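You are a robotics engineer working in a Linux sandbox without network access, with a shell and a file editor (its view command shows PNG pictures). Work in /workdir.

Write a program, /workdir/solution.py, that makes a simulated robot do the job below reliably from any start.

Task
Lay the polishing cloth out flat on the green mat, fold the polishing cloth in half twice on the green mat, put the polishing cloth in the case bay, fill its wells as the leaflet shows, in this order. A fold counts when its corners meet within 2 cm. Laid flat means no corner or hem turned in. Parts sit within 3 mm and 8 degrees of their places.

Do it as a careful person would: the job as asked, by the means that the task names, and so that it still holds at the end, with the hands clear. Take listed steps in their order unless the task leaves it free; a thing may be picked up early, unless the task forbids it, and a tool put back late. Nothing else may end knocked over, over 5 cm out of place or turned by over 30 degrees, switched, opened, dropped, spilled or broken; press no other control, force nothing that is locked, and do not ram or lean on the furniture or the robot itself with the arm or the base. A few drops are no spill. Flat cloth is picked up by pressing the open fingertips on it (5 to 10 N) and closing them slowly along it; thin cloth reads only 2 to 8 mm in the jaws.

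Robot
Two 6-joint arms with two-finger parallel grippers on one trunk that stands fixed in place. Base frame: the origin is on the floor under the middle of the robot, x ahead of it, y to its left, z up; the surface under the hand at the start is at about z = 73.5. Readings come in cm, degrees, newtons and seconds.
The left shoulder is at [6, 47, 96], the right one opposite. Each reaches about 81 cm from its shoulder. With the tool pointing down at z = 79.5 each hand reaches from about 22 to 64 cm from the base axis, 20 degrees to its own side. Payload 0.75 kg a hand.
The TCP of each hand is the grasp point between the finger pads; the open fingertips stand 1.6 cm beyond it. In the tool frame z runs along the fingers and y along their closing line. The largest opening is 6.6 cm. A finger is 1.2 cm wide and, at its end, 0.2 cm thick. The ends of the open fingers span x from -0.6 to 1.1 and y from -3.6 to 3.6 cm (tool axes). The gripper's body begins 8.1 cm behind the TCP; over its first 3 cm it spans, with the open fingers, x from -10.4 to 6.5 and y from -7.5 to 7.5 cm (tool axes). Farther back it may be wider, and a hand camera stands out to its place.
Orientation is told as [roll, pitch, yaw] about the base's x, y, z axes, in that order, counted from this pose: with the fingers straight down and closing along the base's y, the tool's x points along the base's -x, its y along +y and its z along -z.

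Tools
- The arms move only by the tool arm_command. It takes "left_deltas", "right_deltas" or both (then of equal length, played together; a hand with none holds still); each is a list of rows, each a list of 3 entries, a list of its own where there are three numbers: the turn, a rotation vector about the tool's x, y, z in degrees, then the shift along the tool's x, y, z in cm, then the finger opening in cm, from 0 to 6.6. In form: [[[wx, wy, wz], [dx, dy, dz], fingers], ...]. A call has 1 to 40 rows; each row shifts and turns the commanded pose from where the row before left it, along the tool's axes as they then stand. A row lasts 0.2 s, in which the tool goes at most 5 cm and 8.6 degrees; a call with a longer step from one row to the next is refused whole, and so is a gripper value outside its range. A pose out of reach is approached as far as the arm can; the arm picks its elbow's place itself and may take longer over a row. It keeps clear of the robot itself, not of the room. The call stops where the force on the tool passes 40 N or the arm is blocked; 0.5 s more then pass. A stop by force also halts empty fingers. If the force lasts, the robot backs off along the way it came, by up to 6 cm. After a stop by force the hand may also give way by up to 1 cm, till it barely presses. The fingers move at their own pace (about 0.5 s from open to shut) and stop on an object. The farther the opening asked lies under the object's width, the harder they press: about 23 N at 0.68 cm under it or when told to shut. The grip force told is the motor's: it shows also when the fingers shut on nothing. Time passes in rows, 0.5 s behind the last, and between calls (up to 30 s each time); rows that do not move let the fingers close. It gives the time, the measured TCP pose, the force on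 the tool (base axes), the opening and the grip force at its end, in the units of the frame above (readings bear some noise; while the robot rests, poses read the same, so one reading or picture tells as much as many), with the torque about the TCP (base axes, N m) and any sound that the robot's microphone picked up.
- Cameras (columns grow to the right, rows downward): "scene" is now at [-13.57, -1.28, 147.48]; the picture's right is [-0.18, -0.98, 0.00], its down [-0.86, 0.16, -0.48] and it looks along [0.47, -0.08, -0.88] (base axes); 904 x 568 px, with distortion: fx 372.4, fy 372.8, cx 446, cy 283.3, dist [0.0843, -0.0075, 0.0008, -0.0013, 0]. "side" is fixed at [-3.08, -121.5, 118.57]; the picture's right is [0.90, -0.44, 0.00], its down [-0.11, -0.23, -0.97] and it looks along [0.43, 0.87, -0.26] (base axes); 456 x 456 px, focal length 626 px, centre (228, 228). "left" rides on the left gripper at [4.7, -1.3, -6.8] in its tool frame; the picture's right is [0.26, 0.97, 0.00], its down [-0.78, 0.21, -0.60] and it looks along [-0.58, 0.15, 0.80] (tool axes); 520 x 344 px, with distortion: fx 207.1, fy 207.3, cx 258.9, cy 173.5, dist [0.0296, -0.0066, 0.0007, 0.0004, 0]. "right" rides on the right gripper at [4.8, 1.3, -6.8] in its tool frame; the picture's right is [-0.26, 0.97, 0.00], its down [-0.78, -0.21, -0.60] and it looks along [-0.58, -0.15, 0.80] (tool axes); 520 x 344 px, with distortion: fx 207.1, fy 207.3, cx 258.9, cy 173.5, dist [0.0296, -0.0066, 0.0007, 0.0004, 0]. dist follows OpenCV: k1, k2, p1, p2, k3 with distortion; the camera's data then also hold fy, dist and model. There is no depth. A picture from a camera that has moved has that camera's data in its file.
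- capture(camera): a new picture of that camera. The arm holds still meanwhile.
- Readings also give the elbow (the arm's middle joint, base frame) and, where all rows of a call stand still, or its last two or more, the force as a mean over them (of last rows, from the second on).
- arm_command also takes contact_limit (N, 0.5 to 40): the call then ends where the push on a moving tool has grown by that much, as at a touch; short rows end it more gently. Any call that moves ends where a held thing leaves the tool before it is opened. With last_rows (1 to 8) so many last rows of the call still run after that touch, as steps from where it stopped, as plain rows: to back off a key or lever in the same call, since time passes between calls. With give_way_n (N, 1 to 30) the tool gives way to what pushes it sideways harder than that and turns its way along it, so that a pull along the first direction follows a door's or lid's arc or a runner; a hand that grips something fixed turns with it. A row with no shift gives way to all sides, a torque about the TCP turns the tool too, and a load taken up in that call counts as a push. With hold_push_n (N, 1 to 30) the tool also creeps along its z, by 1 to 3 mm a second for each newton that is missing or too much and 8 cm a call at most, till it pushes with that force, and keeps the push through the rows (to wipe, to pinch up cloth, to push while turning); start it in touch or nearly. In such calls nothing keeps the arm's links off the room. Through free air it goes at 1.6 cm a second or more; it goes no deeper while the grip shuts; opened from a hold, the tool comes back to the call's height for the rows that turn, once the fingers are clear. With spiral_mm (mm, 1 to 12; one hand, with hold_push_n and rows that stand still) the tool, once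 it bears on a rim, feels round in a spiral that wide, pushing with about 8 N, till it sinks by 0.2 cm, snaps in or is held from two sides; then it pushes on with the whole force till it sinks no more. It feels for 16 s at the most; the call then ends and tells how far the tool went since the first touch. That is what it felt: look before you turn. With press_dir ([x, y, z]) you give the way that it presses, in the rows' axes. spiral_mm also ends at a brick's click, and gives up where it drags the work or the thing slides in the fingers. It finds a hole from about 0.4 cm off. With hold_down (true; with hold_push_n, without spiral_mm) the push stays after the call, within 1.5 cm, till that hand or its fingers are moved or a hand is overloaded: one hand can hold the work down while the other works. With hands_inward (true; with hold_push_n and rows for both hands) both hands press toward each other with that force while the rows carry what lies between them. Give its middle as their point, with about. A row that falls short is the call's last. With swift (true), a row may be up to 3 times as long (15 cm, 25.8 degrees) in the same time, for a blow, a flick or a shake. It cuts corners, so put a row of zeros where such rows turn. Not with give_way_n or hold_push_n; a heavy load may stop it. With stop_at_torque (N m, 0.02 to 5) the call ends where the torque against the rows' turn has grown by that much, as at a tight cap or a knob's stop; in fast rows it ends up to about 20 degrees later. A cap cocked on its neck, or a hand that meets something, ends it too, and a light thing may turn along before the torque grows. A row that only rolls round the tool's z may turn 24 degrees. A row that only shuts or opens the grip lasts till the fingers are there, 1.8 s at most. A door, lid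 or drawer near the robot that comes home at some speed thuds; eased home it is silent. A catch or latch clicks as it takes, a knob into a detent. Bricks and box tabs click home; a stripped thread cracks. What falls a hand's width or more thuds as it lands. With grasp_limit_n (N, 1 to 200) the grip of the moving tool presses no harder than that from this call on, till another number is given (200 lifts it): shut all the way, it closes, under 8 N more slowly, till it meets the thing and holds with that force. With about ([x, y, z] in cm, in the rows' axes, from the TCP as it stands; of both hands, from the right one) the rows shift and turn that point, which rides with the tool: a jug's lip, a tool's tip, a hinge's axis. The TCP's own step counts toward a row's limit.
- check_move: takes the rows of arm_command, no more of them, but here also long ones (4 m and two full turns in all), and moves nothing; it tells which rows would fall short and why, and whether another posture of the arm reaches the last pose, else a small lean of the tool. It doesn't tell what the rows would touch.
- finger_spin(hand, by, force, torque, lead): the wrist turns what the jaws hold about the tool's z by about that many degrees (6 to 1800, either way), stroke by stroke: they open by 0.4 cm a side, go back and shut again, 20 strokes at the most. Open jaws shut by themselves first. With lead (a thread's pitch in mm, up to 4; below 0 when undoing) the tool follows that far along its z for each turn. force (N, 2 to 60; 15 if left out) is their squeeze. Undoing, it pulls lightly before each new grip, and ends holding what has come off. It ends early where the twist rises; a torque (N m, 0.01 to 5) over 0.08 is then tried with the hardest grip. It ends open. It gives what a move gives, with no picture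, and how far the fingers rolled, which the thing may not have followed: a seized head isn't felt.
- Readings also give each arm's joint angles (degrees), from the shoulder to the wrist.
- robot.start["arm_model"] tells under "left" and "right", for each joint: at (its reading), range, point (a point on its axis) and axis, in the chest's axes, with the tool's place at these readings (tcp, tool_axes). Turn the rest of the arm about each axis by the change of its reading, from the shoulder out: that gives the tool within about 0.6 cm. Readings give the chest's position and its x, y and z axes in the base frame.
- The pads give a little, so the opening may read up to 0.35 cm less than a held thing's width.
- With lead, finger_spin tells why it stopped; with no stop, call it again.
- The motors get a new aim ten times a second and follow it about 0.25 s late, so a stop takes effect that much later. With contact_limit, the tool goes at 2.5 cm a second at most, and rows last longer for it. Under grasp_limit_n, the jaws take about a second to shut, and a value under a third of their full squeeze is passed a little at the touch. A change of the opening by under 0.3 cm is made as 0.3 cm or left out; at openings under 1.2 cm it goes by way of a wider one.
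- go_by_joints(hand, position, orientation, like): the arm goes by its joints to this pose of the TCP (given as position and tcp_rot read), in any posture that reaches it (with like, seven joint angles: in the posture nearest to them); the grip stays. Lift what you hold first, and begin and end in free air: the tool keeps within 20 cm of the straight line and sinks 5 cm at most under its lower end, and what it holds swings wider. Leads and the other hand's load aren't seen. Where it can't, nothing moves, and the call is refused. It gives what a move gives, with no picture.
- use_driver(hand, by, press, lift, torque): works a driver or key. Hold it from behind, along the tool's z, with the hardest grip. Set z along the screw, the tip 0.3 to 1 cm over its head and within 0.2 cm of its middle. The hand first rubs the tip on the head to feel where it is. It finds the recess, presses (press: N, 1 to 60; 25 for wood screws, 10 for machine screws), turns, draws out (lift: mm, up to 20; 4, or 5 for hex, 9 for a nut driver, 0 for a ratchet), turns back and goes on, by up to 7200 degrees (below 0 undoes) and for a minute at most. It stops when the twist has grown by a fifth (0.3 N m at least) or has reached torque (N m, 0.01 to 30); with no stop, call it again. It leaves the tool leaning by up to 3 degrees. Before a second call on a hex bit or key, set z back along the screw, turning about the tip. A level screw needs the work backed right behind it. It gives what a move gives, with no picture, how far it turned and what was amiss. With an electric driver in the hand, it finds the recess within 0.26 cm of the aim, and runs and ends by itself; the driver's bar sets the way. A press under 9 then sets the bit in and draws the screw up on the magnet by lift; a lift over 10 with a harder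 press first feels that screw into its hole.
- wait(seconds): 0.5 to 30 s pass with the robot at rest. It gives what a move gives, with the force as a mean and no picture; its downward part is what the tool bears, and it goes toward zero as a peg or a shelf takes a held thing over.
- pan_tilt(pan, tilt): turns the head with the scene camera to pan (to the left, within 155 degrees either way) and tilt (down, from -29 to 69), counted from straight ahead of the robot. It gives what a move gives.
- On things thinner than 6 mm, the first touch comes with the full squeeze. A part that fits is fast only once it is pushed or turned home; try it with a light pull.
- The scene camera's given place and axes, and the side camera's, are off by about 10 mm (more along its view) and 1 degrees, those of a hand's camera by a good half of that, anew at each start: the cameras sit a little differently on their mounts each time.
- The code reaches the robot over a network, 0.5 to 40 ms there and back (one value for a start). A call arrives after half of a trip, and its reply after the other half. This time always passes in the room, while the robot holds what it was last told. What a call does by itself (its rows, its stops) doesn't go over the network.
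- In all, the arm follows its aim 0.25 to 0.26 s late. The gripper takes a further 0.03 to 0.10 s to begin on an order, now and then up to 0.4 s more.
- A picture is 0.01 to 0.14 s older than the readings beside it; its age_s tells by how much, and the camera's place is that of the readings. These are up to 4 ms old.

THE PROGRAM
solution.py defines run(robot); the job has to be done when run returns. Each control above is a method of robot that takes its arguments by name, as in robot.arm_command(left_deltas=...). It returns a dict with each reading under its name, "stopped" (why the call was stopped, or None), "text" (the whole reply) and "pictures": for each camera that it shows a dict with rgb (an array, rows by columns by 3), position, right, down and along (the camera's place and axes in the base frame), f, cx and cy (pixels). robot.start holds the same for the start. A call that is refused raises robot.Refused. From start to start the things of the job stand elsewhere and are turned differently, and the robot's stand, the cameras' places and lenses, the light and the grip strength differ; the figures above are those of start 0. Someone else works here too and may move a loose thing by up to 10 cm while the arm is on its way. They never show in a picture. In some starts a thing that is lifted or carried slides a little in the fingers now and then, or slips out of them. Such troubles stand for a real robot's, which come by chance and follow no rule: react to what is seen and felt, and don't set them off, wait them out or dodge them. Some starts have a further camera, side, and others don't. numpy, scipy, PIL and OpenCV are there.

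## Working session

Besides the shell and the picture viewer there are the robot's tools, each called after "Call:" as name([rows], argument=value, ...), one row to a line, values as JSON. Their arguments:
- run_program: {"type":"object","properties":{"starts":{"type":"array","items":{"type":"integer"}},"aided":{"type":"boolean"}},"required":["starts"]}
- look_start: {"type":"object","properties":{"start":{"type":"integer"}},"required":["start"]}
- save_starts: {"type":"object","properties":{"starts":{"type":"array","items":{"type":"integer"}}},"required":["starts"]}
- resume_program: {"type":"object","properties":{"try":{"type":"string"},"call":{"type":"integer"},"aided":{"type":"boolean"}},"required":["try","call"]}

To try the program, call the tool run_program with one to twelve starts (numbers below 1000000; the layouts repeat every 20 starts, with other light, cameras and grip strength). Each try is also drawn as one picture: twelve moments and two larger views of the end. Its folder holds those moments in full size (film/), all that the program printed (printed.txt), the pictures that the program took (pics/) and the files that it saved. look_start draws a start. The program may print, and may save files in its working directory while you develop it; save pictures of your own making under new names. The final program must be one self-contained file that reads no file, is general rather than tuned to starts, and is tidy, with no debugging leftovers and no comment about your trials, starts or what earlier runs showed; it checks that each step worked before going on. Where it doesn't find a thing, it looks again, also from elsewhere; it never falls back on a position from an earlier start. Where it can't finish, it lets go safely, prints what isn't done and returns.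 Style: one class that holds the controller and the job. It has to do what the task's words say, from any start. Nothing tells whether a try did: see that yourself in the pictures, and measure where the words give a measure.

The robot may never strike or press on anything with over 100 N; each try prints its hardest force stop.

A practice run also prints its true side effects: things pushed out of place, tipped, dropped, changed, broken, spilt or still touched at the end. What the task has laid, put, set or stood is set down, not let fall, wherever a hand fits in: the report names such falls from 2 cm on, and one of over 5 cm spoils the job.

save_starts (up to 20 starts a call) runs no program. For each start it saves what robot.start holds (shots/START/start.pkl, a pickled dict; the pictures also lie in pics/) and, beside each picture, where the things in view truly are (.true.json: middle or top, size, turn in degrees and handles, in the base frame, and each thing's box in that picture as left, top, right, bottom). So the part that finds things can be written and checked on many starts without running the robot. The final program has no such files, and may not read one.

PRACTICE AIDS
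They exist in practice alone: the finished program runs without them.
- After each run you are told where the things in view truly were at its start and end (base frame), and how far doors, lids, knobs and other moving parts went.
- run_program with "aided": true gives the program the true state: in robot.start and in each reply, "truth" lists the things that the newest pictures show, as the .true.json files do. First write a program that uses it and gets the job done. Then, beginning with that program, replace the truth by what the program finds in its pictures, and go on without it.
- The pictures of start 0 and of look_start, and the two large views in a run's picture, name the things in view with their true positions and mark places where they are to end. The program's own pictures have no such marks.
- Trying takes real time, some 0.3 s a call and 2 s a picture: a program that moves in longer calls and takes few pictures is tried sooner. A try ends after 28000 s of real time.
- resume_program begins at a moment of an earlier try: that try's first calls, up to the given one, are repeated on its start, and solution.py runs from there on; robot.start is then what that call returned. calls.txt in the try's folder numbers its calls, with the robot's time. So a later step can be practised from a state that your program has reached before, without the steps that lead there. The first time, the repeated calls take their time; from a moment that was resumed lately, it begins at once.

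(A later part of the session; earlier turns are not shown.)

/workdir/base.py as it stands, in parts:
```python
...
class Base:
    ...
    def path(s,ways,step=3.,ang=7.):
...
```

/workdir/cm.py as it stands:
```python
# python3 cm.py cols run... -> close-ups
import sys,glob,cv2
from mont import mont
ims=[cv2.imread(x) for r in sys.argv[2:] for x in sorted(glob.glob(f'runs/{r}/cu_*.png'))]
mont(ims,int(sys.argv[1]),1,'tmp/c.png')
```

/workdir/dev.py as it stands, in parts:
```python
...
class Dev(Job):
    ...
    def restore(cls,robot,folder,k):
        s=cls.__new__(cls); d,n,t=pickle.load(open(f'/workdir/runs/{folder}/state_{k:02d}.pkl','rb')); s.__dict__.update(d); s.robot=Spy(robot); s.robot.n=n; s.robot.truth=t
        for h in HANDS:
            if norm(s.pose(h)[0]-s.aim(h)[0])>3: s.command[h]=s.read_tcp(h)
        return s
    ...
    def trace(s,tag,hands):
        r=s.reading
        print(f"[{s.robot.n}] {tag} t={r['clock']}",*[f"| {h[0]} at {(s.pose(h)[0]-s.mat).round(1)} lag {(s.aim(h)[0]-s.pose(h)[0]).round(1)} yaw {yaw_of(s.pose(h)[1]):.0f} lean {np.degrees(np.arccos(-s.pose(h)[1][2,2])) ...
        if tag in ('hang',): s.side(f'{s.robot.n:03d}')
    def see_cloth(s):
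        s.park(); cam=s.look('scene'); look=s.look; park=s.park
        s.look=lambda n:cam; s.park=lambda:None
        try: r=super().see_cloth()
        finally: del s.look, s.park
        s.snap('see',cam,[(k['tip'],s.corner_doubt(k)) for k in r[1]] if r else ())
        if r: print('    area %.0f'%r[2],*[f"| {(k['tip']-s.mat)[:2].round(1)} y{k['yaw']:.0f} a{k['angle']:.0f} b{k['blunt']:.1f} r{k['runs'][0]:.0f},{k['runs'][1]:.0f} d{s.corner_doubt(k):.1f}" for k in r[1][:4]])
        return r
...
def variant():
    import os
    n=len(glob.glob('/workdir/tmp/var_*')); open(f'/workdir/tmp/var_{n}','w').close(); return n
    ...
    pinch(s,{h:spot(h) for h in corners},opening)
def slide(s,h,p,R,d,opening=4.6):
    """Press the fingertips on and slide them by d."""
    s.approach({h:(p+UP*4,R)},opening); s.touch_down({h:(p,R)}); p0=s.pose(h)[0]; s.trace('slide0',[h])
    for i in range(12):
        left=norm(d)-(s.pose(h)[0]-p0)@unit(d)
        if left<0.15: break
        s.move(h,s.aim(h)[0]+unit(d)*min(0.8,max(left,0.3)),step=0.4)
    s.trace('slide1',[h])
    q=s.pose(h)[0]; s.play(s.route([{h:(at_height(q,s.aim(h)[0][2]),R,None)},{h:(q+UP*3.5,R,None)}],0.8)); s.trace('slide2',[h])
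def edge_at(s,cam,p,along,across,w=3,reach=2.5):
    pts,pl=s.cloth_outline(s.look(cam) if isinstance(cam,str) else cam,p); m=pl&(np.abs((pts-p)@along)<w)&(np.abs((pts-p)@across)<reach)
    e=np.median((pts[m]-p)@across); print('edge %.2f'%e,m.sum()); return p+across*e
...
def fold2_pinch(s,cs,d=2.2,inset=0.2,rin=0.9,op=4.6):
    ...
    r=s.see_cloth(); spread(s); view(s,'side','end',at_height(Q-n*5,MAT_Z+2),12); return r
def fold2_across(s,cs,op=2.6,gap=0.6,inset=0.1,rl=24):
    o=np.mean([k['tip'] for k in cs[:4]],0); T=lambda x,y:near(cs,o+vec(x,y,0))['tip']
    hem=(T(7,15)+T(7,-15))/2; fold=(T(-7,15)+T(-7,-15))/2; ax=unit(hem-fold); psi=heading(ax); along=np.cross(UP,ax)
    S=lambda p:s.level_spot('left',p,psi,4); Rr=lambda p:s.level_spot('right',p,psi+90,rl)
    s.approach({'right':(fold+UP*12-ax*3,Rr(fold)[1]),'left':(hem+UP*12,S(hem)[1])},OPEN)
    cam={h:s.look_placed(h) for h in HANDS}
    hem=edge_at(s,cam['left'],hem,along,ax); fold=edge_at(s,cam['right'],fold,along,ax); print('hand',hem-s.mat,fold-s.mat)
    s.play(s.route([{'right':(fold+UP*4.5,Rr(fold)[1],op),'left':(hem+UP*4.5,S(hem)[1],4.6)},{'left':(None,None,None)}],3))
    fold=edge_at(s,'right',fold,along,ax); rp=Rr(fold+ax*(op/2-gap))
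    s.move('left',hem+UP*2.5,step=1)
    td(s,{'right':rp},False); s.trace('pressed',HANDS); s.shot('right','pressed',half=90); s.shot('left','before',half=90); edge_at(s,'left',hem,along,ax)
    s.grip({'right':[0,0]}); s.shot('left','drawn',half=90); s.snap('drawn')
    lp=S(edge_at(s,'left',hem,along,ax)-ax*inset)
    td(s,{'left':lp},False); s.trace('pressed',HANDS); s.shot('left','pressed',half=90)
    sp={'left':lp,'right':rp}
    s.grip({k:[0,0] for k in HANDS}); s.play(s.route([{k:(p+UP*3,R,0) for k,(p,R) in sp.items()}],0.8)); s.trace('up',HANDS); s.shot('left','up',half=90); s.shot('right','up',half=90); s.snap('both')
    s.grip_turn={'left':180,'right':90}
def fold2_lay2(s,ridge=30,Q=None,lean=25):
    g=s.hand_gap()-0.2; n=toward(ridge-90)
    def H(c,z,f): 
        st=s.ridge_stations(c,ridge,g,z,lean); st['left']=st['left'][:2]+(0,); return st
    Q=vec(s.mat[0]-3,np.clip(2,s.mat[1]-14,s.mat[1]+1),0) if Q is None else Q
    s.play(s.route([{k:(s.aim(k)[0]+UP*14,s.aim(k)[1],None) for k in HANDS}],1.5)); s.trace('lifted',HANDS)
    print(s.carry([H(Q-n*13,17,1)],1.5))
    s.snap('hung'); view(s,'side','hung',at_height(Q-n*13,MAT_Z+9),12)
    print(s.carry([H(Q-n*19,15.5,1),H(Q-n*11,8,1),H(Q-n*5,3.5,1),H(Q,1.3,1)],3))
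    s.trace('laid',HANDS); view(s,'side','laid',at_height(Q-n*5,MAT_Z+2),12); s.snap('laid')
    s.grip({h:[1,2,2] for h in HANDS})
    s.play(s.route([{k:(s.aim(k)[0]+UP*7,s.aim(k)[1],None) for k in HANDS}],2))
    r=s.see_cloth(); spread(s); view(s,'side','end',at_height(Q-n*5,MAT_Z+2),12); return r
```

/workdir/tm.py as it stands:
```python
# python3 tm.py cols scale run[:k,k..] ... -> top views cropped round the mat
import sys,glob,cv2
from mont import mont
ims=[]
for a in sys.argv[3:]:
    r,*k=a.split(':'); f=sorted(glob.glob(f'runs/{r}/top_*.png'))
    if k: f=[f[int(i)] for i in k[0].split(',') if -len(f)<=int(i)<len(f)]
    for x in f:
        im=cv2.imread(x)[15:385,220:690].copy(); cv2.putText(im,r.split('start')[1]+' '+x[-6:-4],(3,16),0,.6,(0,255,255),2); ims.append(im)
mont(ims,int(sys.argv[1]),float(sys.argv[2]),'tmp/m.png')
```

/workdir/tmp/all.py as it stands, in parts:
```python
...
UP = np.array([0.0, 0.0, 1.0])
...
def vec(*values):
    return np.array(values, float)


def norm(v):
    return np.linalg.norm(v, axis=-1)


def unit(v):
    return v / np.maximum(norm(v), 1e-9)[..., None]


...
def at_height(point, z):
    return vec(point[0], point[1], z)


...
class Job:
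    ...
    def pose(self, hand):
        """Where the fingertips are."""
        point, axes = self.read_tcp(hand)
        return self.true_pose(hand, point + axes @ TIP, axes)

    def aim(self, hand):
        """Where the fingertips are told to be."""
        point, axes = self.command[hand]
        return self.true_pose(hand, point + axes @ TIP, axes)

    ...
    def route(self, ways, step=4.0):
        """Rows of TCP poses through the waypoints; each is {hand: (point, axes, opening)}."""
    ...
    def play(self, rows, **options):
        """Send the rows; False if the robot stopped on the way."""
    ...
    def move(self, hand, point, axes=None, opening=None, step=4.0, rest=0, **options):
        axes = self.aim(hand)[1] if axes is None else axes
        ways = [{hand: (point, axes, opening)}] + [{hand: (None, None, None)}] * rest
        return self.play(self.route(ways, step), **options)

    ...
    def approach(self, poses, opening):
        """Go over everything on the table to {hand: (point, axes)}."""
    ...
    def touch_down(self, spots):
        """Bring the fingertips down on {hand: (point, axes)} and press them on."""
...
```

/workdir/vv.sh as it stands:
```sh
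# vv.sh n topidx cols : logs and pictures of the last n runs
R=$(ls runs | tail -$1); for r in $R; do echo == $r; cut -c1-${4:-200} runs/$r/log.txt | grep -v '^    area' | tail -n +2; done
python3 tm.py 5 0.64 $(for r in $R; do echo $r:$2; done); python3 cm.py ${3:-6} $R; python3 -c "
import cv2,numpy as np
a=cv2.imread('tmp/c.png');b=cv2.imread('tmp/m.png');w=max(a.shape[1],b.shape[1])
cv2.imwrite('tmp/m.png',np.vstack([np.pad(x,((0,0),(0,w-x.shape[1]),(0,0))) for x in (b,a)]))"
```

```bash
cd /workdir; sh vv.sh 3 -1 9 215; python3 -c "
import cv2;a=cv2.imread('tmp/m.png');cv2.imwrite('tmp/m.png',cv2.resize(a,None,fx=.72,fy=.72,interpolation=cv2.INTER_AREA))"
```

```text
== 061_start0
edge -0.40 30
edge -0.49 22
hand [-3.56 -2.81  0.1 ] [-19.01  -3.08   0.1 ]
edge 0.12 30
[163] pressed t=215.9 | l at [-3.2 -2.8  3.1] lag [-0.3  0.  -0.5] yaw 1 lean 8 F [0.7, 0.4, 3.1] op 4.58 gf 0.3 | r at [-17.9  -2.8   0.4] lag [-0.6  0.1 -0.7] yaw 91 lean 24 F [-6.7, -10.5, 10.8] op 2.56 gf 0.0
edge -0.01 30
[169] SNAP 10 drawn t=217.2 [[-3.9, 12.1, 0.2], [-4.1, -17.5, 0.1], [-4.2, -17.8, 0.8], [-4.1, 11.6, 1.0]] top 75.1 open 0.5
edge -0.14 30
[178] pressed t=223.8 | l at [-3.3 -3.   0.4] lag [-0.4  0.1 -1.4] yaw 1 lean 9 F [-11.6, 13.4, 11.6] op 4.61 gf 0.9 | r at [-17.6  -2.3   0.7] lag [-0.9 -0.4 -1.1] yaw 91 lean 25 F [-0.7, -3.9, 10.0] op 0.19 gf 22.
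  [181] STOP stopped in row 6 (left hand): the held thing left the tool; the commanded pose is now the measured one
[181] up t=232.0 | l at [-4.  -2.5  1.8] lag [0. 0. 0.] yaw 1 lean 7 F [0.3, -0.2, 0.0] op 0.0 gf 17.8 | r at [-18.   -3.2   2.1] lag [-0.3  0.3  0.1] yaw 91 lean 23 F [1.2, 0.4, 0.5] op 0.19 gf 22.8
[184] SNAP 11 both t=232.0 [[-4.9, 11.7, 0.3], [-3.9, -17.2, 0.2], [-2.8, -16.4, 0.5], [-2.7, 8.9, 0.6]] top 76.4 open 0.48
[185] lifted t=234.7 | l at [-3.9 -2.2 15.5] lag [-0.  -0.3  0.3] yaw 2 lean 7 F [-10.2, 10.3, -3.1] op 0.0 gf 17.7 | r at [-18.1  -3.4  14.7] lag [-0.2  0.6  1.5] yaw 92 lean 22 F [-0.5, -1.5, -5.5] op 0.19 gf 23.1
True
[187] SNAP 12 hung t=237.4 [[-13.1, 6.9, 0.1], [-17.1, -4.8, 0.1], [-16.2, -6.4, 0.1], [-11.5, 4.4, 0.2]] top 91.1 open 0.16
True
[189] laid t=240.6 | l at [ 3.3 -1.1  2.1] lag [-0.3  0.1 -0.8] yaw 30 lean 17 F [4.5, -3.6, 1.7] op 0.0 gf 18.1 | r at [-9.5 -7.3  1.2] lag [ 0.5 -0.6  0.1] yaw 121 lean 24 F [4.8, 11.5, -3.0] op 0.18 gf 22.5
[191] SNAP 13 laid t=240.6 [[-16.4, 6.7, 0.1], [-17.1, -3.3, 0.1], [-15.9, -4.4, 0.1], [-13.7, 4.7, 0.1]] top 79.8 open 0.2
[195] SNAP 14 see t=249.7 [[-16.4, 6.7, 0.1], [-17.1, -3.3, 0.1], [-15.9, -4.4, 0.1], [-13.7, 4.7, 0.1]] top 78.7 open 0.21
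SPREAD 3d 11.11 2d 11.11
== 062_start0
edge -0.40 30
edge -0.49 23
hand [-3.56 -2.81  0.1 ] [-19.01  -3.08   0.1 ]
edge 0.11 30
[163] pressed t=216.5 | l at [-3.3 -2.8  3. ] lag [-0.3 -0.  -0.4] yaw 1 lean 8 F [-2.6, 2.6, 2.3] op 4.58 gf 0.1 | r at [-17.6  -3.1   0.3] lag [-0.8  0.1 -0.9] yaw 90 lean 24 F [-5.0, -9.2, 12.1] op 3.36 gf 0.0
edge -0.00 30
[169] SNAP 10 drawn t=217.8 [[-4.0, 12.0, 0.5], [-4.5, -17.6, 0.3], [-5.1, -17.1, 0.7], [-4.5, 10.5, 1.0]] top 75.8 open 0.48
edge -0.30 30
[178] pressed t=224.0 | l at [-3.9 -3.   0.3] lag [ 0.   0.1 -0.9] yaw 1 lean 8 F [-14.8, 16.3, 9.9] op 4.56 gf 0.1 | r at [-17.5  -2.8   0.4] lag [-1.  -0.2 -1. ] yaw 90 lean 25 F [-3.0, -6.1, 10.5] op 0.21 gf 23.6
[181] up t=228.9 | l at [-4.3 -2.6  1.7] lag [ 0.4 -0.2  1.5] yaw 1 lean 7 F [9.0, -9.8, -5.7] op 0.21 gf 16.5 | r at [-17.7  -3.6   1.8] lag [-0.1  0.6  1.5] yaw 91 lean 22 F [2.8, 2.6, -5.6] op 0.21 gf 23.3
[184] SNAP 11 both t=228.9 [[-3.1, 9.8, 0.6], [-3.5, -15.4, 0.3], [-4.2, -15.4, 0.8], [-3.7, 8.4, 1.0]] top 77.4 open 0.44
[185] lifted t=231.7 | l at [-4.1 -2.9 17.2] lag [ 0.3  0.  -0.1] yaw 1 lean 8 F [-14.1, 15.2, -2.9] op 0.21 gf 15.7 | r at [-17.5  -3.6  15.6] lag [-0.4  0.7  1.7] yaw 91 lean 22 F [1.3, 1.0, -5.4] op 0.21 gf 22.4
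True
[187] SNAP 12 hung t=234.2 [[-4.3, 10.7, 2.8], [-6.3, 5.9, 3.6], [-9.4, 3.2, 3.6], [-5.1, 10.4, 4.4]] top 91.8 open 0.13
True
[189] laid t=237.3 | l at [ 2.8 -1.3  1.9] lag [ 0.   0.1 -0.6] yaw 30 lean 16 F [4.3, -2.2, 1.7] op 0.21 gf 16.0 | r at [-9.  -7.4  0.9] lag [ 0.2 -0.4  0.4] yaw 120 lean 25 F [4.5, 10.3, -3.1] op 0.21 gf 22.9
[191] SNAP 13 laid t=237.3 [[-3.4, 10.3, 0.4], [-6.6, 5.4, 0.1], [-9.2, 4.1, 0.1], [-3.3, 9.0, 1.0]] top 76.9 open 0.27
[195] SNAP 14 see t=247.0 [[-3.4, 10.3, 0.3], [-6.7, 5.4, 0.1], [-9.2, 4.2, 0.1], [-3.2, 9.1, 1.0]] top 76.9 open 0.28
SPREAD 3d 8.42 2d 8.42
== 063_start0
true hem [-3.87 -2.85  0.55] head [-3.16 -2.8   0.1 ] [-18.52  -3.07   0.1 ]
edge -0.33 30
edge 0.17 30
hand [-3.49 -2.81  0.1 ] [-18.35  -3.07   0.1 ]
[161] slide0 t=215.4 | l at [-5.2 -2.9  0.4] lag [-0.1  0.4 -1.2] yaw 1 lean 10 F [-7.3, 7.0, 10.2] op 4.58 gf 0.0
[166] slide1 t=219.8 | l at [-6.7 -2.5  0.4] lag [-1.9 -0.2 -1.2] yaw 2 lean 11 F [11.4, -9.6, 5.8] op 4.54 gf 0.0
[167] slide2 t=222.2 | l at [-7.  -2.1  2.4] lag [ 0.4 -0.4  1.5] yaw 1 lean 9 F [-1.0, -1.1, -5.9] op 4.58 gf 0.0
edge -0.32 30
edge -0.37 30
[178] pressed t=230.1 | l at [-3.7 -3.   0.3] lag [ 0.1  0.2 -1. ] yaw 1 lean 10 F [-14.0, 14.6, 11.5] op 4.61 gf 0.5 | r at [-17.7  -3.2   0.6] lag [-0.4  0.1 -0.5] yaw 1 lean 24 F [-4.7, -13.0, 9.4] op 4.51 gf 0.0
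[182] up t=237.4 | l at [-3.9 -2.6  1.8] lag [ 0.1 -0.2  1.4] yaw 1 lean 10 F [12.0, -13.0, -5.0] op 0.26 gf 4.0 | r at [-17.8  -3.6   1.7] lag [0.  0.5 1.6] yaw 1 lean 24 F [0.7, 3.1, -6.1] op 0.88 gf 6.3
[185] SNAP 10 both t=237.4 [[-3.4, 10.1, 0.6], [-3.7, -15.6, 0.2], [-3.7, -15.5, 0.7], [-4.5, 9.9, 1.1]] top 77.4 open 0.45
[186] lifted t=240.2 | l at [-3.8 -2.6 16.1] lag [ 0.1 -0.2  1.1] yaw 1 lean 10 F [-6.9, 5.6, -5.0] op 0.26 gf 3.5 | r at [-17.7  -3.5  15.5] lag [-0.1  0.4  1.7] yaw 1 lean 24 F [-0.3, -0.5, -6.1] op 0.88 gf 6.1
  [187] STOP stopped in row 11 (right hand): the held thing left the tool; the commanded pose is now the measured one
False
[188] SNAP 11 hung t=243.7 [[1.1, 9.4, 3.8], [2.4, 8.7, 4.8], [2.8, 8.3, 4.9], [0.3, 10.0, 3.8]] top 91.3 open 0.09
True
[190] laid t=246.8 | l at [ 3.3 -0.8  2.1] lag [-0.3 -0.2 -0.8] yaw 30 lean 16 F [1.7, -0.7, 3.2] op 0.26 gf 4.5 | r at [-9.1 -7.9  0.6] lag [ 0.2 -0.1  0.7] yaw 29 lean 24 F [6.2, 10.3, -5.8] op 0.0 gf 13.4
[192] SNAP 12 laid t=246.8 [[2.7, 11.0, 0.1], [3.7, 10.2, 0.1], [1.2, 9.9, 0.1], [2.0, 11.1, 0.6]] top 77.1 open 0.23
[196] SNAP 13 see t=258.5 [[2.7, 11.0, 0.1], [3.8, 10.2, 0.1], [1.3, 9.8, 0.1], [2.1, 11.2, 0.6]] top 77.0 open 0.24
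SPREAD 3d 2.53 2d 2.53
```

View /workdir/tmp/m.png

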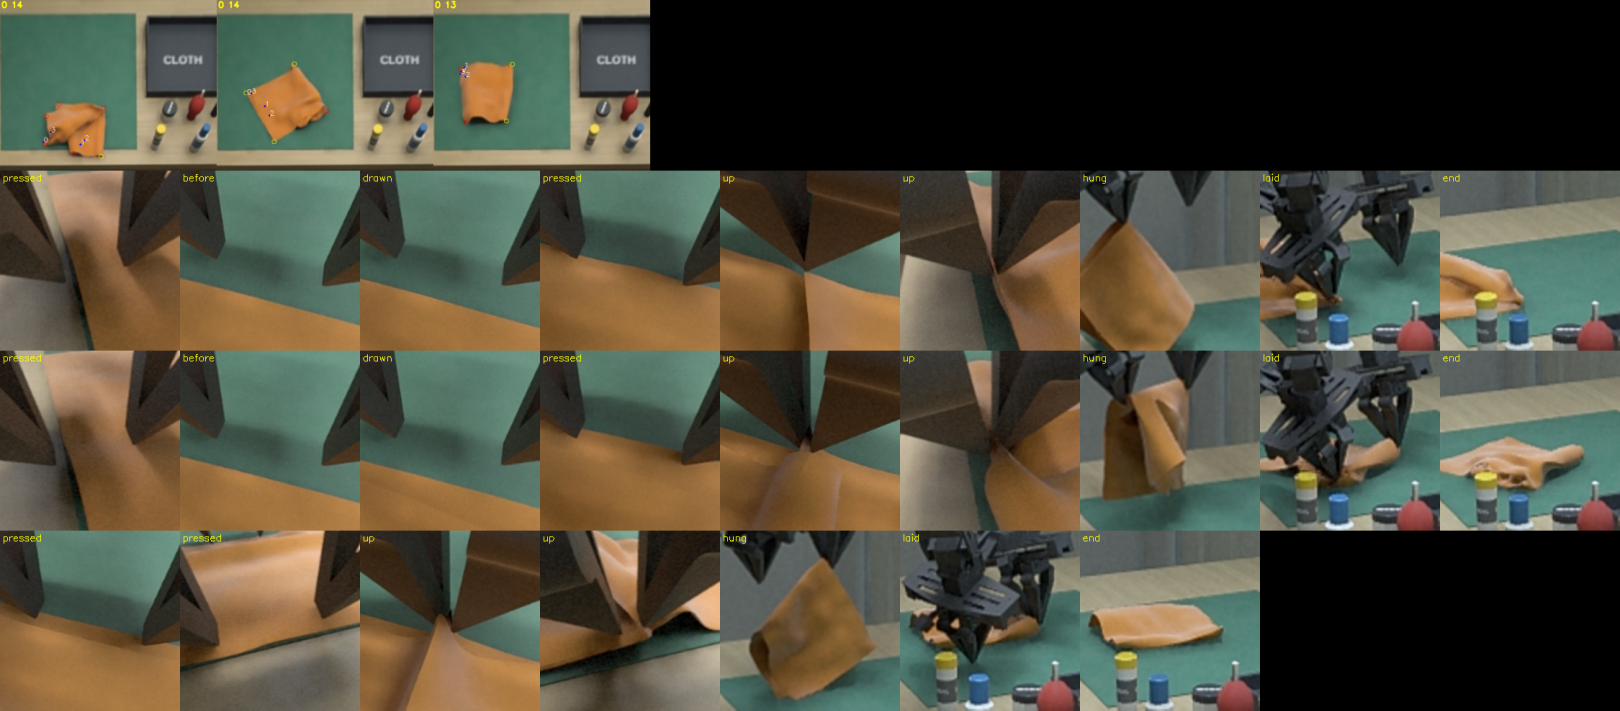

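```bash
cd /workdir; rm -f tmp/var_*; python3 - <<'E'
s=open('dev.py').read()
a=s.index('def fold2_across'); b=s.index('def fold2_lay2')
s=s[:a]+s[b:]
a=s.index('def slide('); b=s.index('def edge_at')
s=s[:a]+'''def slide(s,h,p,R,d,opening=4.6):
    """Press the fingertips on and slide them by d."""
    s.approach({h:(p+UP*4,R)},opening); s.touch_down({h:(p,R)}); p0=s.pose(h)[0]; s.trace('slide0',[h])
    for i in range(12):
        gone=(s.pose(h)[0]-p0)*vec(1,1,0); left=norm(d)-gone@unit(d); drift=gone-unit(d)*(gone@unit(d))
        if left<0.15: break
        s.move(h,s.aim(h)[0]+unit(d)*min(0.8,max(left,0.3))-drift*1.5,step=0.4)
    s.trace('slide1',[h])
    q=s.pose(h)[0]; s.play(s.route([{h:(at_height(q,s.aim(h)[0][2]),R,None)},{h:(q+UP*3.5,R,None)}],0.8)); s.trace('slide2',[h])
'''+s[b:]
open('dev.py','w').write(s)
E
cat > solution.py <<'E'
import sys; sys.path.insert(0,'/workdir')
from dev import *
from dev import print
def run(robot):
    s=Dev.restore(robot,'050_start0',8); v=variant()
    o,cs,A=s.see_cloth()
    fold2_pinch(s,cs,1.4,0.05,(1.3,1.7,2.1)[v])
    fold2_lay2(s)
E
```

```text
(no output)
```

Call:
resume_program(try="050_start0", call=147, aided=true)

```text
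start 0: the program ran to its end; ended at 256 s after 53 calls; force stops 0; side effects: none; picture: runs/064_start0/film.png
truly, at the start (base frame, cm): polishing cloth middle [51.6, 38.3, 74.9], its own corners [[55.9, 45.3, 72.0], [48.5, 39.7, 73.6], [42.5, 30.1, 73.6], [62.6, 35.6, 73.6]], 27% lying open; green mat top [51.0, 6.0, 73.7], turned -90.0 degrees; case bay top [56.5, -25.0, 73.9], turned -90.0 degrees; lens spray middle [32.7, -27.9, 77.9], turned 76.0 degrees; dust blower middle [41.3, -27.2, 77.9], turned -83.0 degrees; swab tube middle [33.1, -17.2, 77.3], turned -169.0 degrees; dusting brush middle [42.0, -33.4, 77.1], turned -109.0 degrees; grease pot middle [41.3, -20.6, 75.3], turned 159.0 degrees; colour filter middle [36.6, -38.0, 75.1], turned -121.0 degrees; colour filter middle [49.2, -49.6, 75.1], turned 172.0 degrees; optics care case middle [56.5, -30.0, 74.7], turned -90.0 degrees; narrow copper plate middle [37.0, -49.5, 74.9], turned -90.0 degrees; wide copper plate middle [37.0, -54.5, 74.9], turned -90.0 degrees; plate rest middle [37.0, -58.5, 74.1], turned 0.0 degrees; wide copper plate middle [37.0, -61.3, 74.9], turned -90.0 degrees; lower cell frame middle [47.0, -60.0, 74.1], turned -90.0 degrees
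truly, at the end (base frame, cm): polishing cloth middle [47.8, 10.6, 75.5], its own corners [[54.0, 17.9, 75.8], [54.8, 17.0, 75.1], [54.8, 17.8, 75.1], [43.3, 10.5, 78.5]], 19% lying open; green mat top [51.0, 6.0, 73.7], turned -90.0 degrees; case bay top [56.5, -25.0, 73.9], turned -90.0 degrees; lens spray middle [32.7, -27.9, 77.9], turned 76.0 degrees; dust blower middle [41.3, -27.2, 77.9], turned -83.0 degrees; swab tube middle [33.1, -17.2, 77.3], turned -169.0 degrees; dusting brush middle [42.0, -33.4, 77.1], turned -109.0 degrees; grease pot middle [41.3, -20.6, 75.3], turned 159.0 degrees; colour filter middle [36.6, -38.0, 75.1], turned -121.0 degrees; colour filter middle [49.2, -49.6, 75.1], turned 172.0 degrees; narrow copper plate middle [37.0, -49.5, 74.9], turned -90.0 degrees; wide copper plate middle [37.0, -54.5, 74.9], turned -90.0 degrees; plate rest middle [37.0, -58.5, 74.1], turned 0.0 degrees; wide copper plate middle [37.0, -61.3, 74.9], turned -90.0 degrees; narrow copper plate middle [37.0, -66.7, 74.9], turned -90.0 degrees; lower cell frame middle [47.0, -60.0, 74.1], turned -90.0 degrees
```

Call:
resume_program(try="050_start0", call=147, aided=true)

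```text
start 0: the program ran to its end; ended at 250 s after 50 calls; force stops 0; side effects: none; picture: runs/065_start0/film.png
truly, at the start (base frame, cm): polishing cloth middle [51.6, 38.3, 74.9], its own corners [[55.9, 45.3, 72.0], [48.5, 39.7, 73.6], [42.5, 30.1, 73.6], [62.6, 35.6, 73.6]], 27% lying open; green mat top [51.0, 6.0, 73.7], turned -90.0 degrees; case bay top [56.5, -25.0, 73.9], turned -90.0 degrees; lens spray middle [32.7, -27.9, 77.9], turned 76.0 degrees; dust blower middle [41.3, -27.2, 77.9], turned -83.0 degrees; swab tube middle [33.1, -17.2, 77.3], turned -169.0 degrees; dusting brush middle [42.0, -33.4, 77.1], turned -109.0 degrees; grease pot middle [41.3, -20.6, 75.3], turned 159.0 degrees; colour filter middle [36.6, -38.0, 75.1], turned -121.0 degrees; colour filter middle [49.2, -49.6, 75.1], turned 172.0 degrees; optics care case middle [56.5, -30.0, 74.7], turned -90.0 degrees; narrow copper plate middle [37.0, -49.5, 74.9], turned -90.0 degrees; wide copper plate middle [37.0, -54.5, 74.9], turned -90.0 degrees; plate rest middle [37.0, -58.5, 74.1], turned 0.0 degrees; wide copper plate middle [37.0, -61.3, 74.9], turned -90.0 degrees; lower cell frame middle [47.0, -60.0, 74.1], turned -90.0 degrees
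truly, at the end (base frame, cm): polishing cloth middle [44.3, 6.8, 74.3], its own corners [[47.3, 16.5, 74.5], [47.8, 15.6, 74.3], [48.0, 15.8, 73.8], [45.8, 15.9, 75.1]], 26% lying open; green mat top [51.0, 6.0, 73.7], turned -90.0 degrees; case bay top [56.5, -25.0, 73.9], turned -90.0 degrees; lens spray middle [32.7, -27.9, 77.9], turned 76.0 degrees; dust blower middle [41.3, -27.2, 77.9], turned -83.0 degrees; swab tube middle [33.1, -17.2, 77.3], turned -169.0 degrees; dusting brush middle [42.0, -33.4, 77.1], turned -109.0 degrees; grease pot middle [41.3, -20.6, 75.3], turned 159.0 degrees; colour filter middle [36.6, -38.0, 75.1], turned -121.0 degrees; colour filter middle [49.2, -49.6, 75.1], turned 172.0 degrees; narrow copper plate middle [37.0, -49.5, 74.9], turned -90.0 degrees; wide copper plate middle [37.0, -54.5, 74.9], turned -90.0 degrees; plate rest middle [37.0, -58.5, 74.1], turned 0.0 degrees; wide copper plate middle [37.0, -61.3, 74.9], turned -90.0 degrees; narrow copper plate middle [37.0, -66.7, 74.9], turned -90.0 degrees; lower cell frame middle [47.0, -60.0, 74.1], turned -90.0 degrees
```

Call:
resume_program(try="050_start0", call=147, aided=true)

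```text
start 0: the program ran to its end; ended at 257 s after 54 calls; force stops 0; side effects: none; picture: runs/066_start0/film.png
truly, at the start (base frame, cm): polishing cloth middle [51.6, 38.3, 74.9], its own corners [[55.9, 45.3, 72.0], [48.5, 39.7, 73.6], [42.5, 30.1, 73.6], [62.6, 35.6, 73.6]], 27% lying open; green mat top [51.0, 6.0, 73.7], turned -90.0 degrees; case bay top [56.5, -25.0, 73.9], turned -90.0 degrees; lens spray middle [32.7, -27.9, 77.9], turned 76.0 degrees; dust blower middle [41.3, -27.2, 77.9], turned -83.0 degrees; swab tube middle [33.1, -17.2, 77.3], turned -169.0 degrees; dusting brush middle [42.0, -33.4, 77.1], turned -109.0 degrees; grease pot middle [41.3, -20.6, 75.3], turned 159.0 degrees; colour filter middle [36.6, -38.0, 75.1], turned -121.0 degrees; colour filter middle [49.2, -49.6, 75.1], turned 172.0 degrees; optics care case middle [56.5, -30.0, 74.7], turned -90.0 degrees; narrow copper plate middle [37.0, -49.5, 74.9], turned -90.0 degrees; wide copper plate middle [37.0, -54.5, 74.9], turned -90.0 degrees; plate rest middle [37.0, -58.5, 74.1], turned 0.0 degrees; wide copper plate middle [37.0, -61.3, 74.9], turned -90.0 degrees; lower cell frame middle [47.0, -60.0, 74.1], turned -90.0 degrees
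truly, at the end (base frame, cm): polishing cloth middle [44.4, 6.4, 74.3], its own corners [[47.1, 16.4, 74.3], [46.5, 15.5, 74.0], [46.7, 15.4, 73.8], [46.6, 16.3, 74.9]], 26% lying open; green mat top [51.0, 6.0, 73.7], turned -90.0 degrees; case bay top [56.5, -25.0, 73.9], turned -90.0 degrees; lens spray middle [32.7, -27.9, 77.9], turned 76.0 degrees; dust blower middle [41.3, -27.2, 77.9], turned -83.0 degrees; swab tube middle [33.1, -17.2, 77.3], turned -169.0 degrees; dusting brush middle [42.0, -33.4, 77.1], turned -109.0 degrees; grease pot middle [41.3, -20.6, 75.3], turned 159.0 degrees; colour filter middle [36.6, -38.0, 75.1], turned -121.0 degrees; colour filter middle [49.2, -49.6, 75.1], turned 172.0 degrees; narrow copper plate middle [37.0, -49.5, 74.9], turned -90.0 degrees; wide copper plate middle [37.0, -54.5, 74.9], turned -90.0 degrees; plate rest middle [37.0, -58.5, 74.1], turned 0.0 degrees; wide copper plate middle [37.0, -61.3, 74.9], turned -90.0 degrees; narrow copper plate middle [37.0, -66.7, 74.9], turned -90.0 degrees; lower cell frame middle [47.0, -60.0, 74.1], turned -90.0 degrees
```

```bash
cd /workdir; sh vv.sh 3 -1 7 215 | grep -vE "^edge|^hand|^true|True|lifted"; python3 -c "
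import cv2;a=cv2.imread('tmp/m.png');cv2.imwrite('tmp/m.png',cv2.resize(a,None,fx=.8,fy=.8,interpolation=cv2.INTER_AREA))"
```

```text
== 064_start0
[163] slide0 t=216.9 | l at [-5.  -3.3  0.4] lag [ 0.1  0.4 -1.3] yaw 1 lean 10 F [-9.2, 11.6, 12.2] op 4.61 gf 0.7
[168] slide1 t=221.8 | l at [-6.2 -3.2  0.4] lag [-2.2 -0.8 -1.3] yaw 2 lean 12 F [5.8, -2.0, 7.3] op 4.61 gf 0.9
[169] slide2 t=224.3 | l at [-6.6 -2.8  2.3] lag [ 0.4 -0.4  1.6] yaw 1 lean 9 F [-0.3, 0.1, -5.7] op 4.58 gf 0.0
[181] pressed t=233.1 | l at [-3.6 -2.7  0.3] lag [ 0.   0.1 -0.9] yaw 1 lean 10 F [-13.9, 15.0, 10.2] op 4.58 gf 0.0 | r at [-17.6  -3.    0.6] lag [-0.6 -0.1 -1.2] yaw 1 lean 24 F [-8.8, -18.2, 14.9] op 4.42 gf 0.
[185] up t=240.4 | l at [-4.  -2.3  1.5] lag [ 0.2 -0.5  1.7] yaw 1 lean 9 F [3.4, -4.2, -5.8] op 0.27 gf 3.2 | r at [-17.7  -3.3   1.8] lag [0.  0.3 1.5] yaw 1 lean 24 F [2.5, 8.3, -5.2] op 0.0 gf 17.9
[188] SNAP 10 both t=240.4 [[-2.6, 10.0, 0.4], [-2.6, -15.2, 0.1], [-2.5, -15.7, 0.8], [-3.0, 9.0, 1.0]] top 77.6 open 0.48
[191] SNAP 11 hung t=245.9 [[-1.8, 13.8, 3.3], [-2.7, 10.6, 2.9], [-0.4, 11.8, 3.5], [-2.5, 14.1, 3.3]] top 90.8 open 0.14
[193] laid t=249.0 | l at [ 3.1 -1.2  1.9] lag [-0.2  0.1 -0.6] yaw 30 lean 16 F [3.2, -0.8, 2.8] op 0.27 gf 2.9 | r at [-8.9 -7.7  0.4] lag [ 0.1 -0.1  0.9] yaw 30 lean 24 F [7.1, 11.3, -4.9] op 0.0 gf 17.7
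[195] SNAP 12 laid t=249.0 [[3.1, 11.8, 2.4], [3.9, 10.9, 1.3], [3.9, 11.8, 1.2], [-6.9, 3.8, 4.9]] top 80.2 open 0.19
[199] SNAP 13 see t=255.5 [[3.0, 11.9, 2.1], [3.8, 11.0, 1.4], [3.8, 11.8, 1.4], [-7.7, 4.5, 4.8]] top 79.7 open 0.19
SPREAD 3d 14.04 2d 13.62
== 065_start0
[161] slide0 t=215.3 | l at [-5.  -3.   0.4] lag [-0.3  0.2 -1.2] yaw 1 lean 10 F [-12.1, 13.7, 10.8] op 4.59 gf 0.2
[167] slide1 t=220.9 | l at [-6.4 -3.   0.4] lag [-2.6 -0.9 -1.2] yaw 2 lean 12 F [12.4, -6.8, 7.5] op 4.59 gf 0.3
[168] slide2 t=223.4 | l at [-6.8 -2.5  2.2] lag [ 0.5 -0.5  1.7] yaw 1 lean 9 F [-0.8, -0.7, -6.1] op 4.58 gf 0.0
[178] pressed t=230.6 | l at [-3.6 -2.9  0.3] lag [ 0.1  0.2 -0.6] yaw 1 lean 10 F [-12.3, 14.6, 7.0] op 4.58 gf 0.4 | r at [-16.9  -3.1   0.6] lag [-0.3 -0.3 -0.9] yaw 1 lean 24 F [-4.8, -10.6, 11.6] op 4.54 gf 0.1
[182] up t=234.2 | l at [-3.9 -2.6  1.9] lag [ 0.1 -0.2  1.3] yaw 1 lean 10 F [11.3, -14.9, -5.6] op 0.19 gf 23.1 | r at [-17.   -3.7   1.7] lag [-0.   0.6  1.6] yaw 1 lean 24 F [0.7, 2.2, -6.4] op 0.21 gf 16.2
[185] SNAP 10 both t=234.2 [[-3.7, 10.5, 0.4], [-3.5, -15.6, 0.2], [-3.6, -15.6, 0.7], [-4.6, 9.9, 1.0]] top 78.0 open 0.45
[188] SNAP 11 hung t=239.6 [[-3.7, 10.7, 2.9], [-4.3, 9.7, 3.0], [-3.8, 9.6, 3.6], [-4.9, 11.1, 3.6]] top 92.0 open 0.09
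[190] laid t=242.7 | l at [ 2.5 -1.   1.4] lag [ 0.2 -0.2 -0.1] yaw 30 lean 13 F [-15.0, 13.4, 4.1] op 0.18 gf 23.3 | r at [-8.8 -7.4  0.6] lag [ 0.2 -0.3  0.7] yaw 30 lean 24 F [5.8, 11.3, -3.9] op 0.21 gf 16.3
[192] SNAP 12 laid t=242.7 [[-3.8, 10.6, 0.5], [-3.3, 9.7, 0.5], [-3.1, 9.9, 0.1], [-5.2, 10.0, 1.2]] top 76.7 open 0.24
[196] SNAP 13 see t=249.7 [[-3.7, 10.5, 0.8], [-3.2, 9.6, 0.6], [-3.0, 9.8, 0.1], [-5.2, 9.9, 1.4]] top 76.0 open 0.26
SPREAD 3d 2.56 2d 2.20
== 066_start0
[163] slide0 t=216.9 | l at [-5.  -3.   0.3] lag [-0.1  0.2 -1.3] yaw 1 lean 10 F [-12.3, 13.2, 13.1] op 4.56 gf 0.0
[169] slide1 t=222.7 | l at [-6.5 -3.   0.4] lag [-2.4 -1.  -1.3] yaw 2 lean 12 F [1.9, 5.3, 7.9] op 4.61 gf 0.4
[170] slide2 t=225.4 | l at [-6.9 -2.7  2.3] lag [ 0.4 -0.3  1.6] yaw 1 lean 9 F [1.4, -2.3, -5.7] op 4.58 gf 0.0
[182] pressed t=234.3 | l at [-3.7 -3.1  0.3] lag [ 0.1  0.6 -1.2] yaw 1 lean 11 F [-12.2, 11.9, 10.1] op 4.61 gf 0.7 | r at [-16.6  -3.    0.6] lag [-0.6 -0.2 -0.9] yaw 1 lean 24 F [-5.4, -12.2, 11.0] op 4.5 gf 0.0
[186] up t=241.9 | l at [-4.1 -2.2  1.6] lag [ 0.2 -0.7  1.6] yaw 1 lean 9 F [2.8, -2.4, -5.8] op 0.26 gf 5.8 | r at [-16.6  -3.4   1.8] lag [0.1 0.4 1.5] yaw 1 lean 24 F [4.2, 8.8, -5.8] op 0.19 gf 22.2
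[189] SNAP 10 both t=241.9 [[-3.7, 10.7, 0.5], [-3.3, -15.2, 0.1], [-3.5, -15.6, 0.7], [-4.4, 10.0, 1.1]] top 77.3 open 0.44
[192] SNAP 11 hung t=247.3 [[-4.7, 10.5, 2.6], [-5.3, 9.1, 2.8], [-4.8, 9.3, 3.0], [-5.4, 10.7, 3.1]] top 91.4 open 0.09
[194] laid t=250.5 | l at [ 2.6 -1.2  1.6] lag [-0.2 -0.1 -0.3] yaw 30 lean 14 F [6.0, -2.9, 1.5] op 0.26 gf 5.2 | r at [-8.8 -6.9  0.8] lag [ 0.4 -0.7  0.5] yaw 31 lean 25 F [5.9, 11.9, -2.8] op 0.19 gf 22.5
[196] SNAP 12 laid t=250.5 [[-3.8, 10.4, 0.5], [-4.4, 9.5, 0.3], [-4.2, 9.4, 0.1], [-4.3, 10.2, 1.2]] top 76.3 open 0.25
[200] SNAP 13 see t=257.2 [[-3.9, 10.4, 0.6], [-4.5, 9.5, 0.3], [-4.3, 9.4, 0.1], [-4.4, 10.3, 1.2]] top 76.1 open 0.26
SPREAD 3d 1.42 2d 1.08
```

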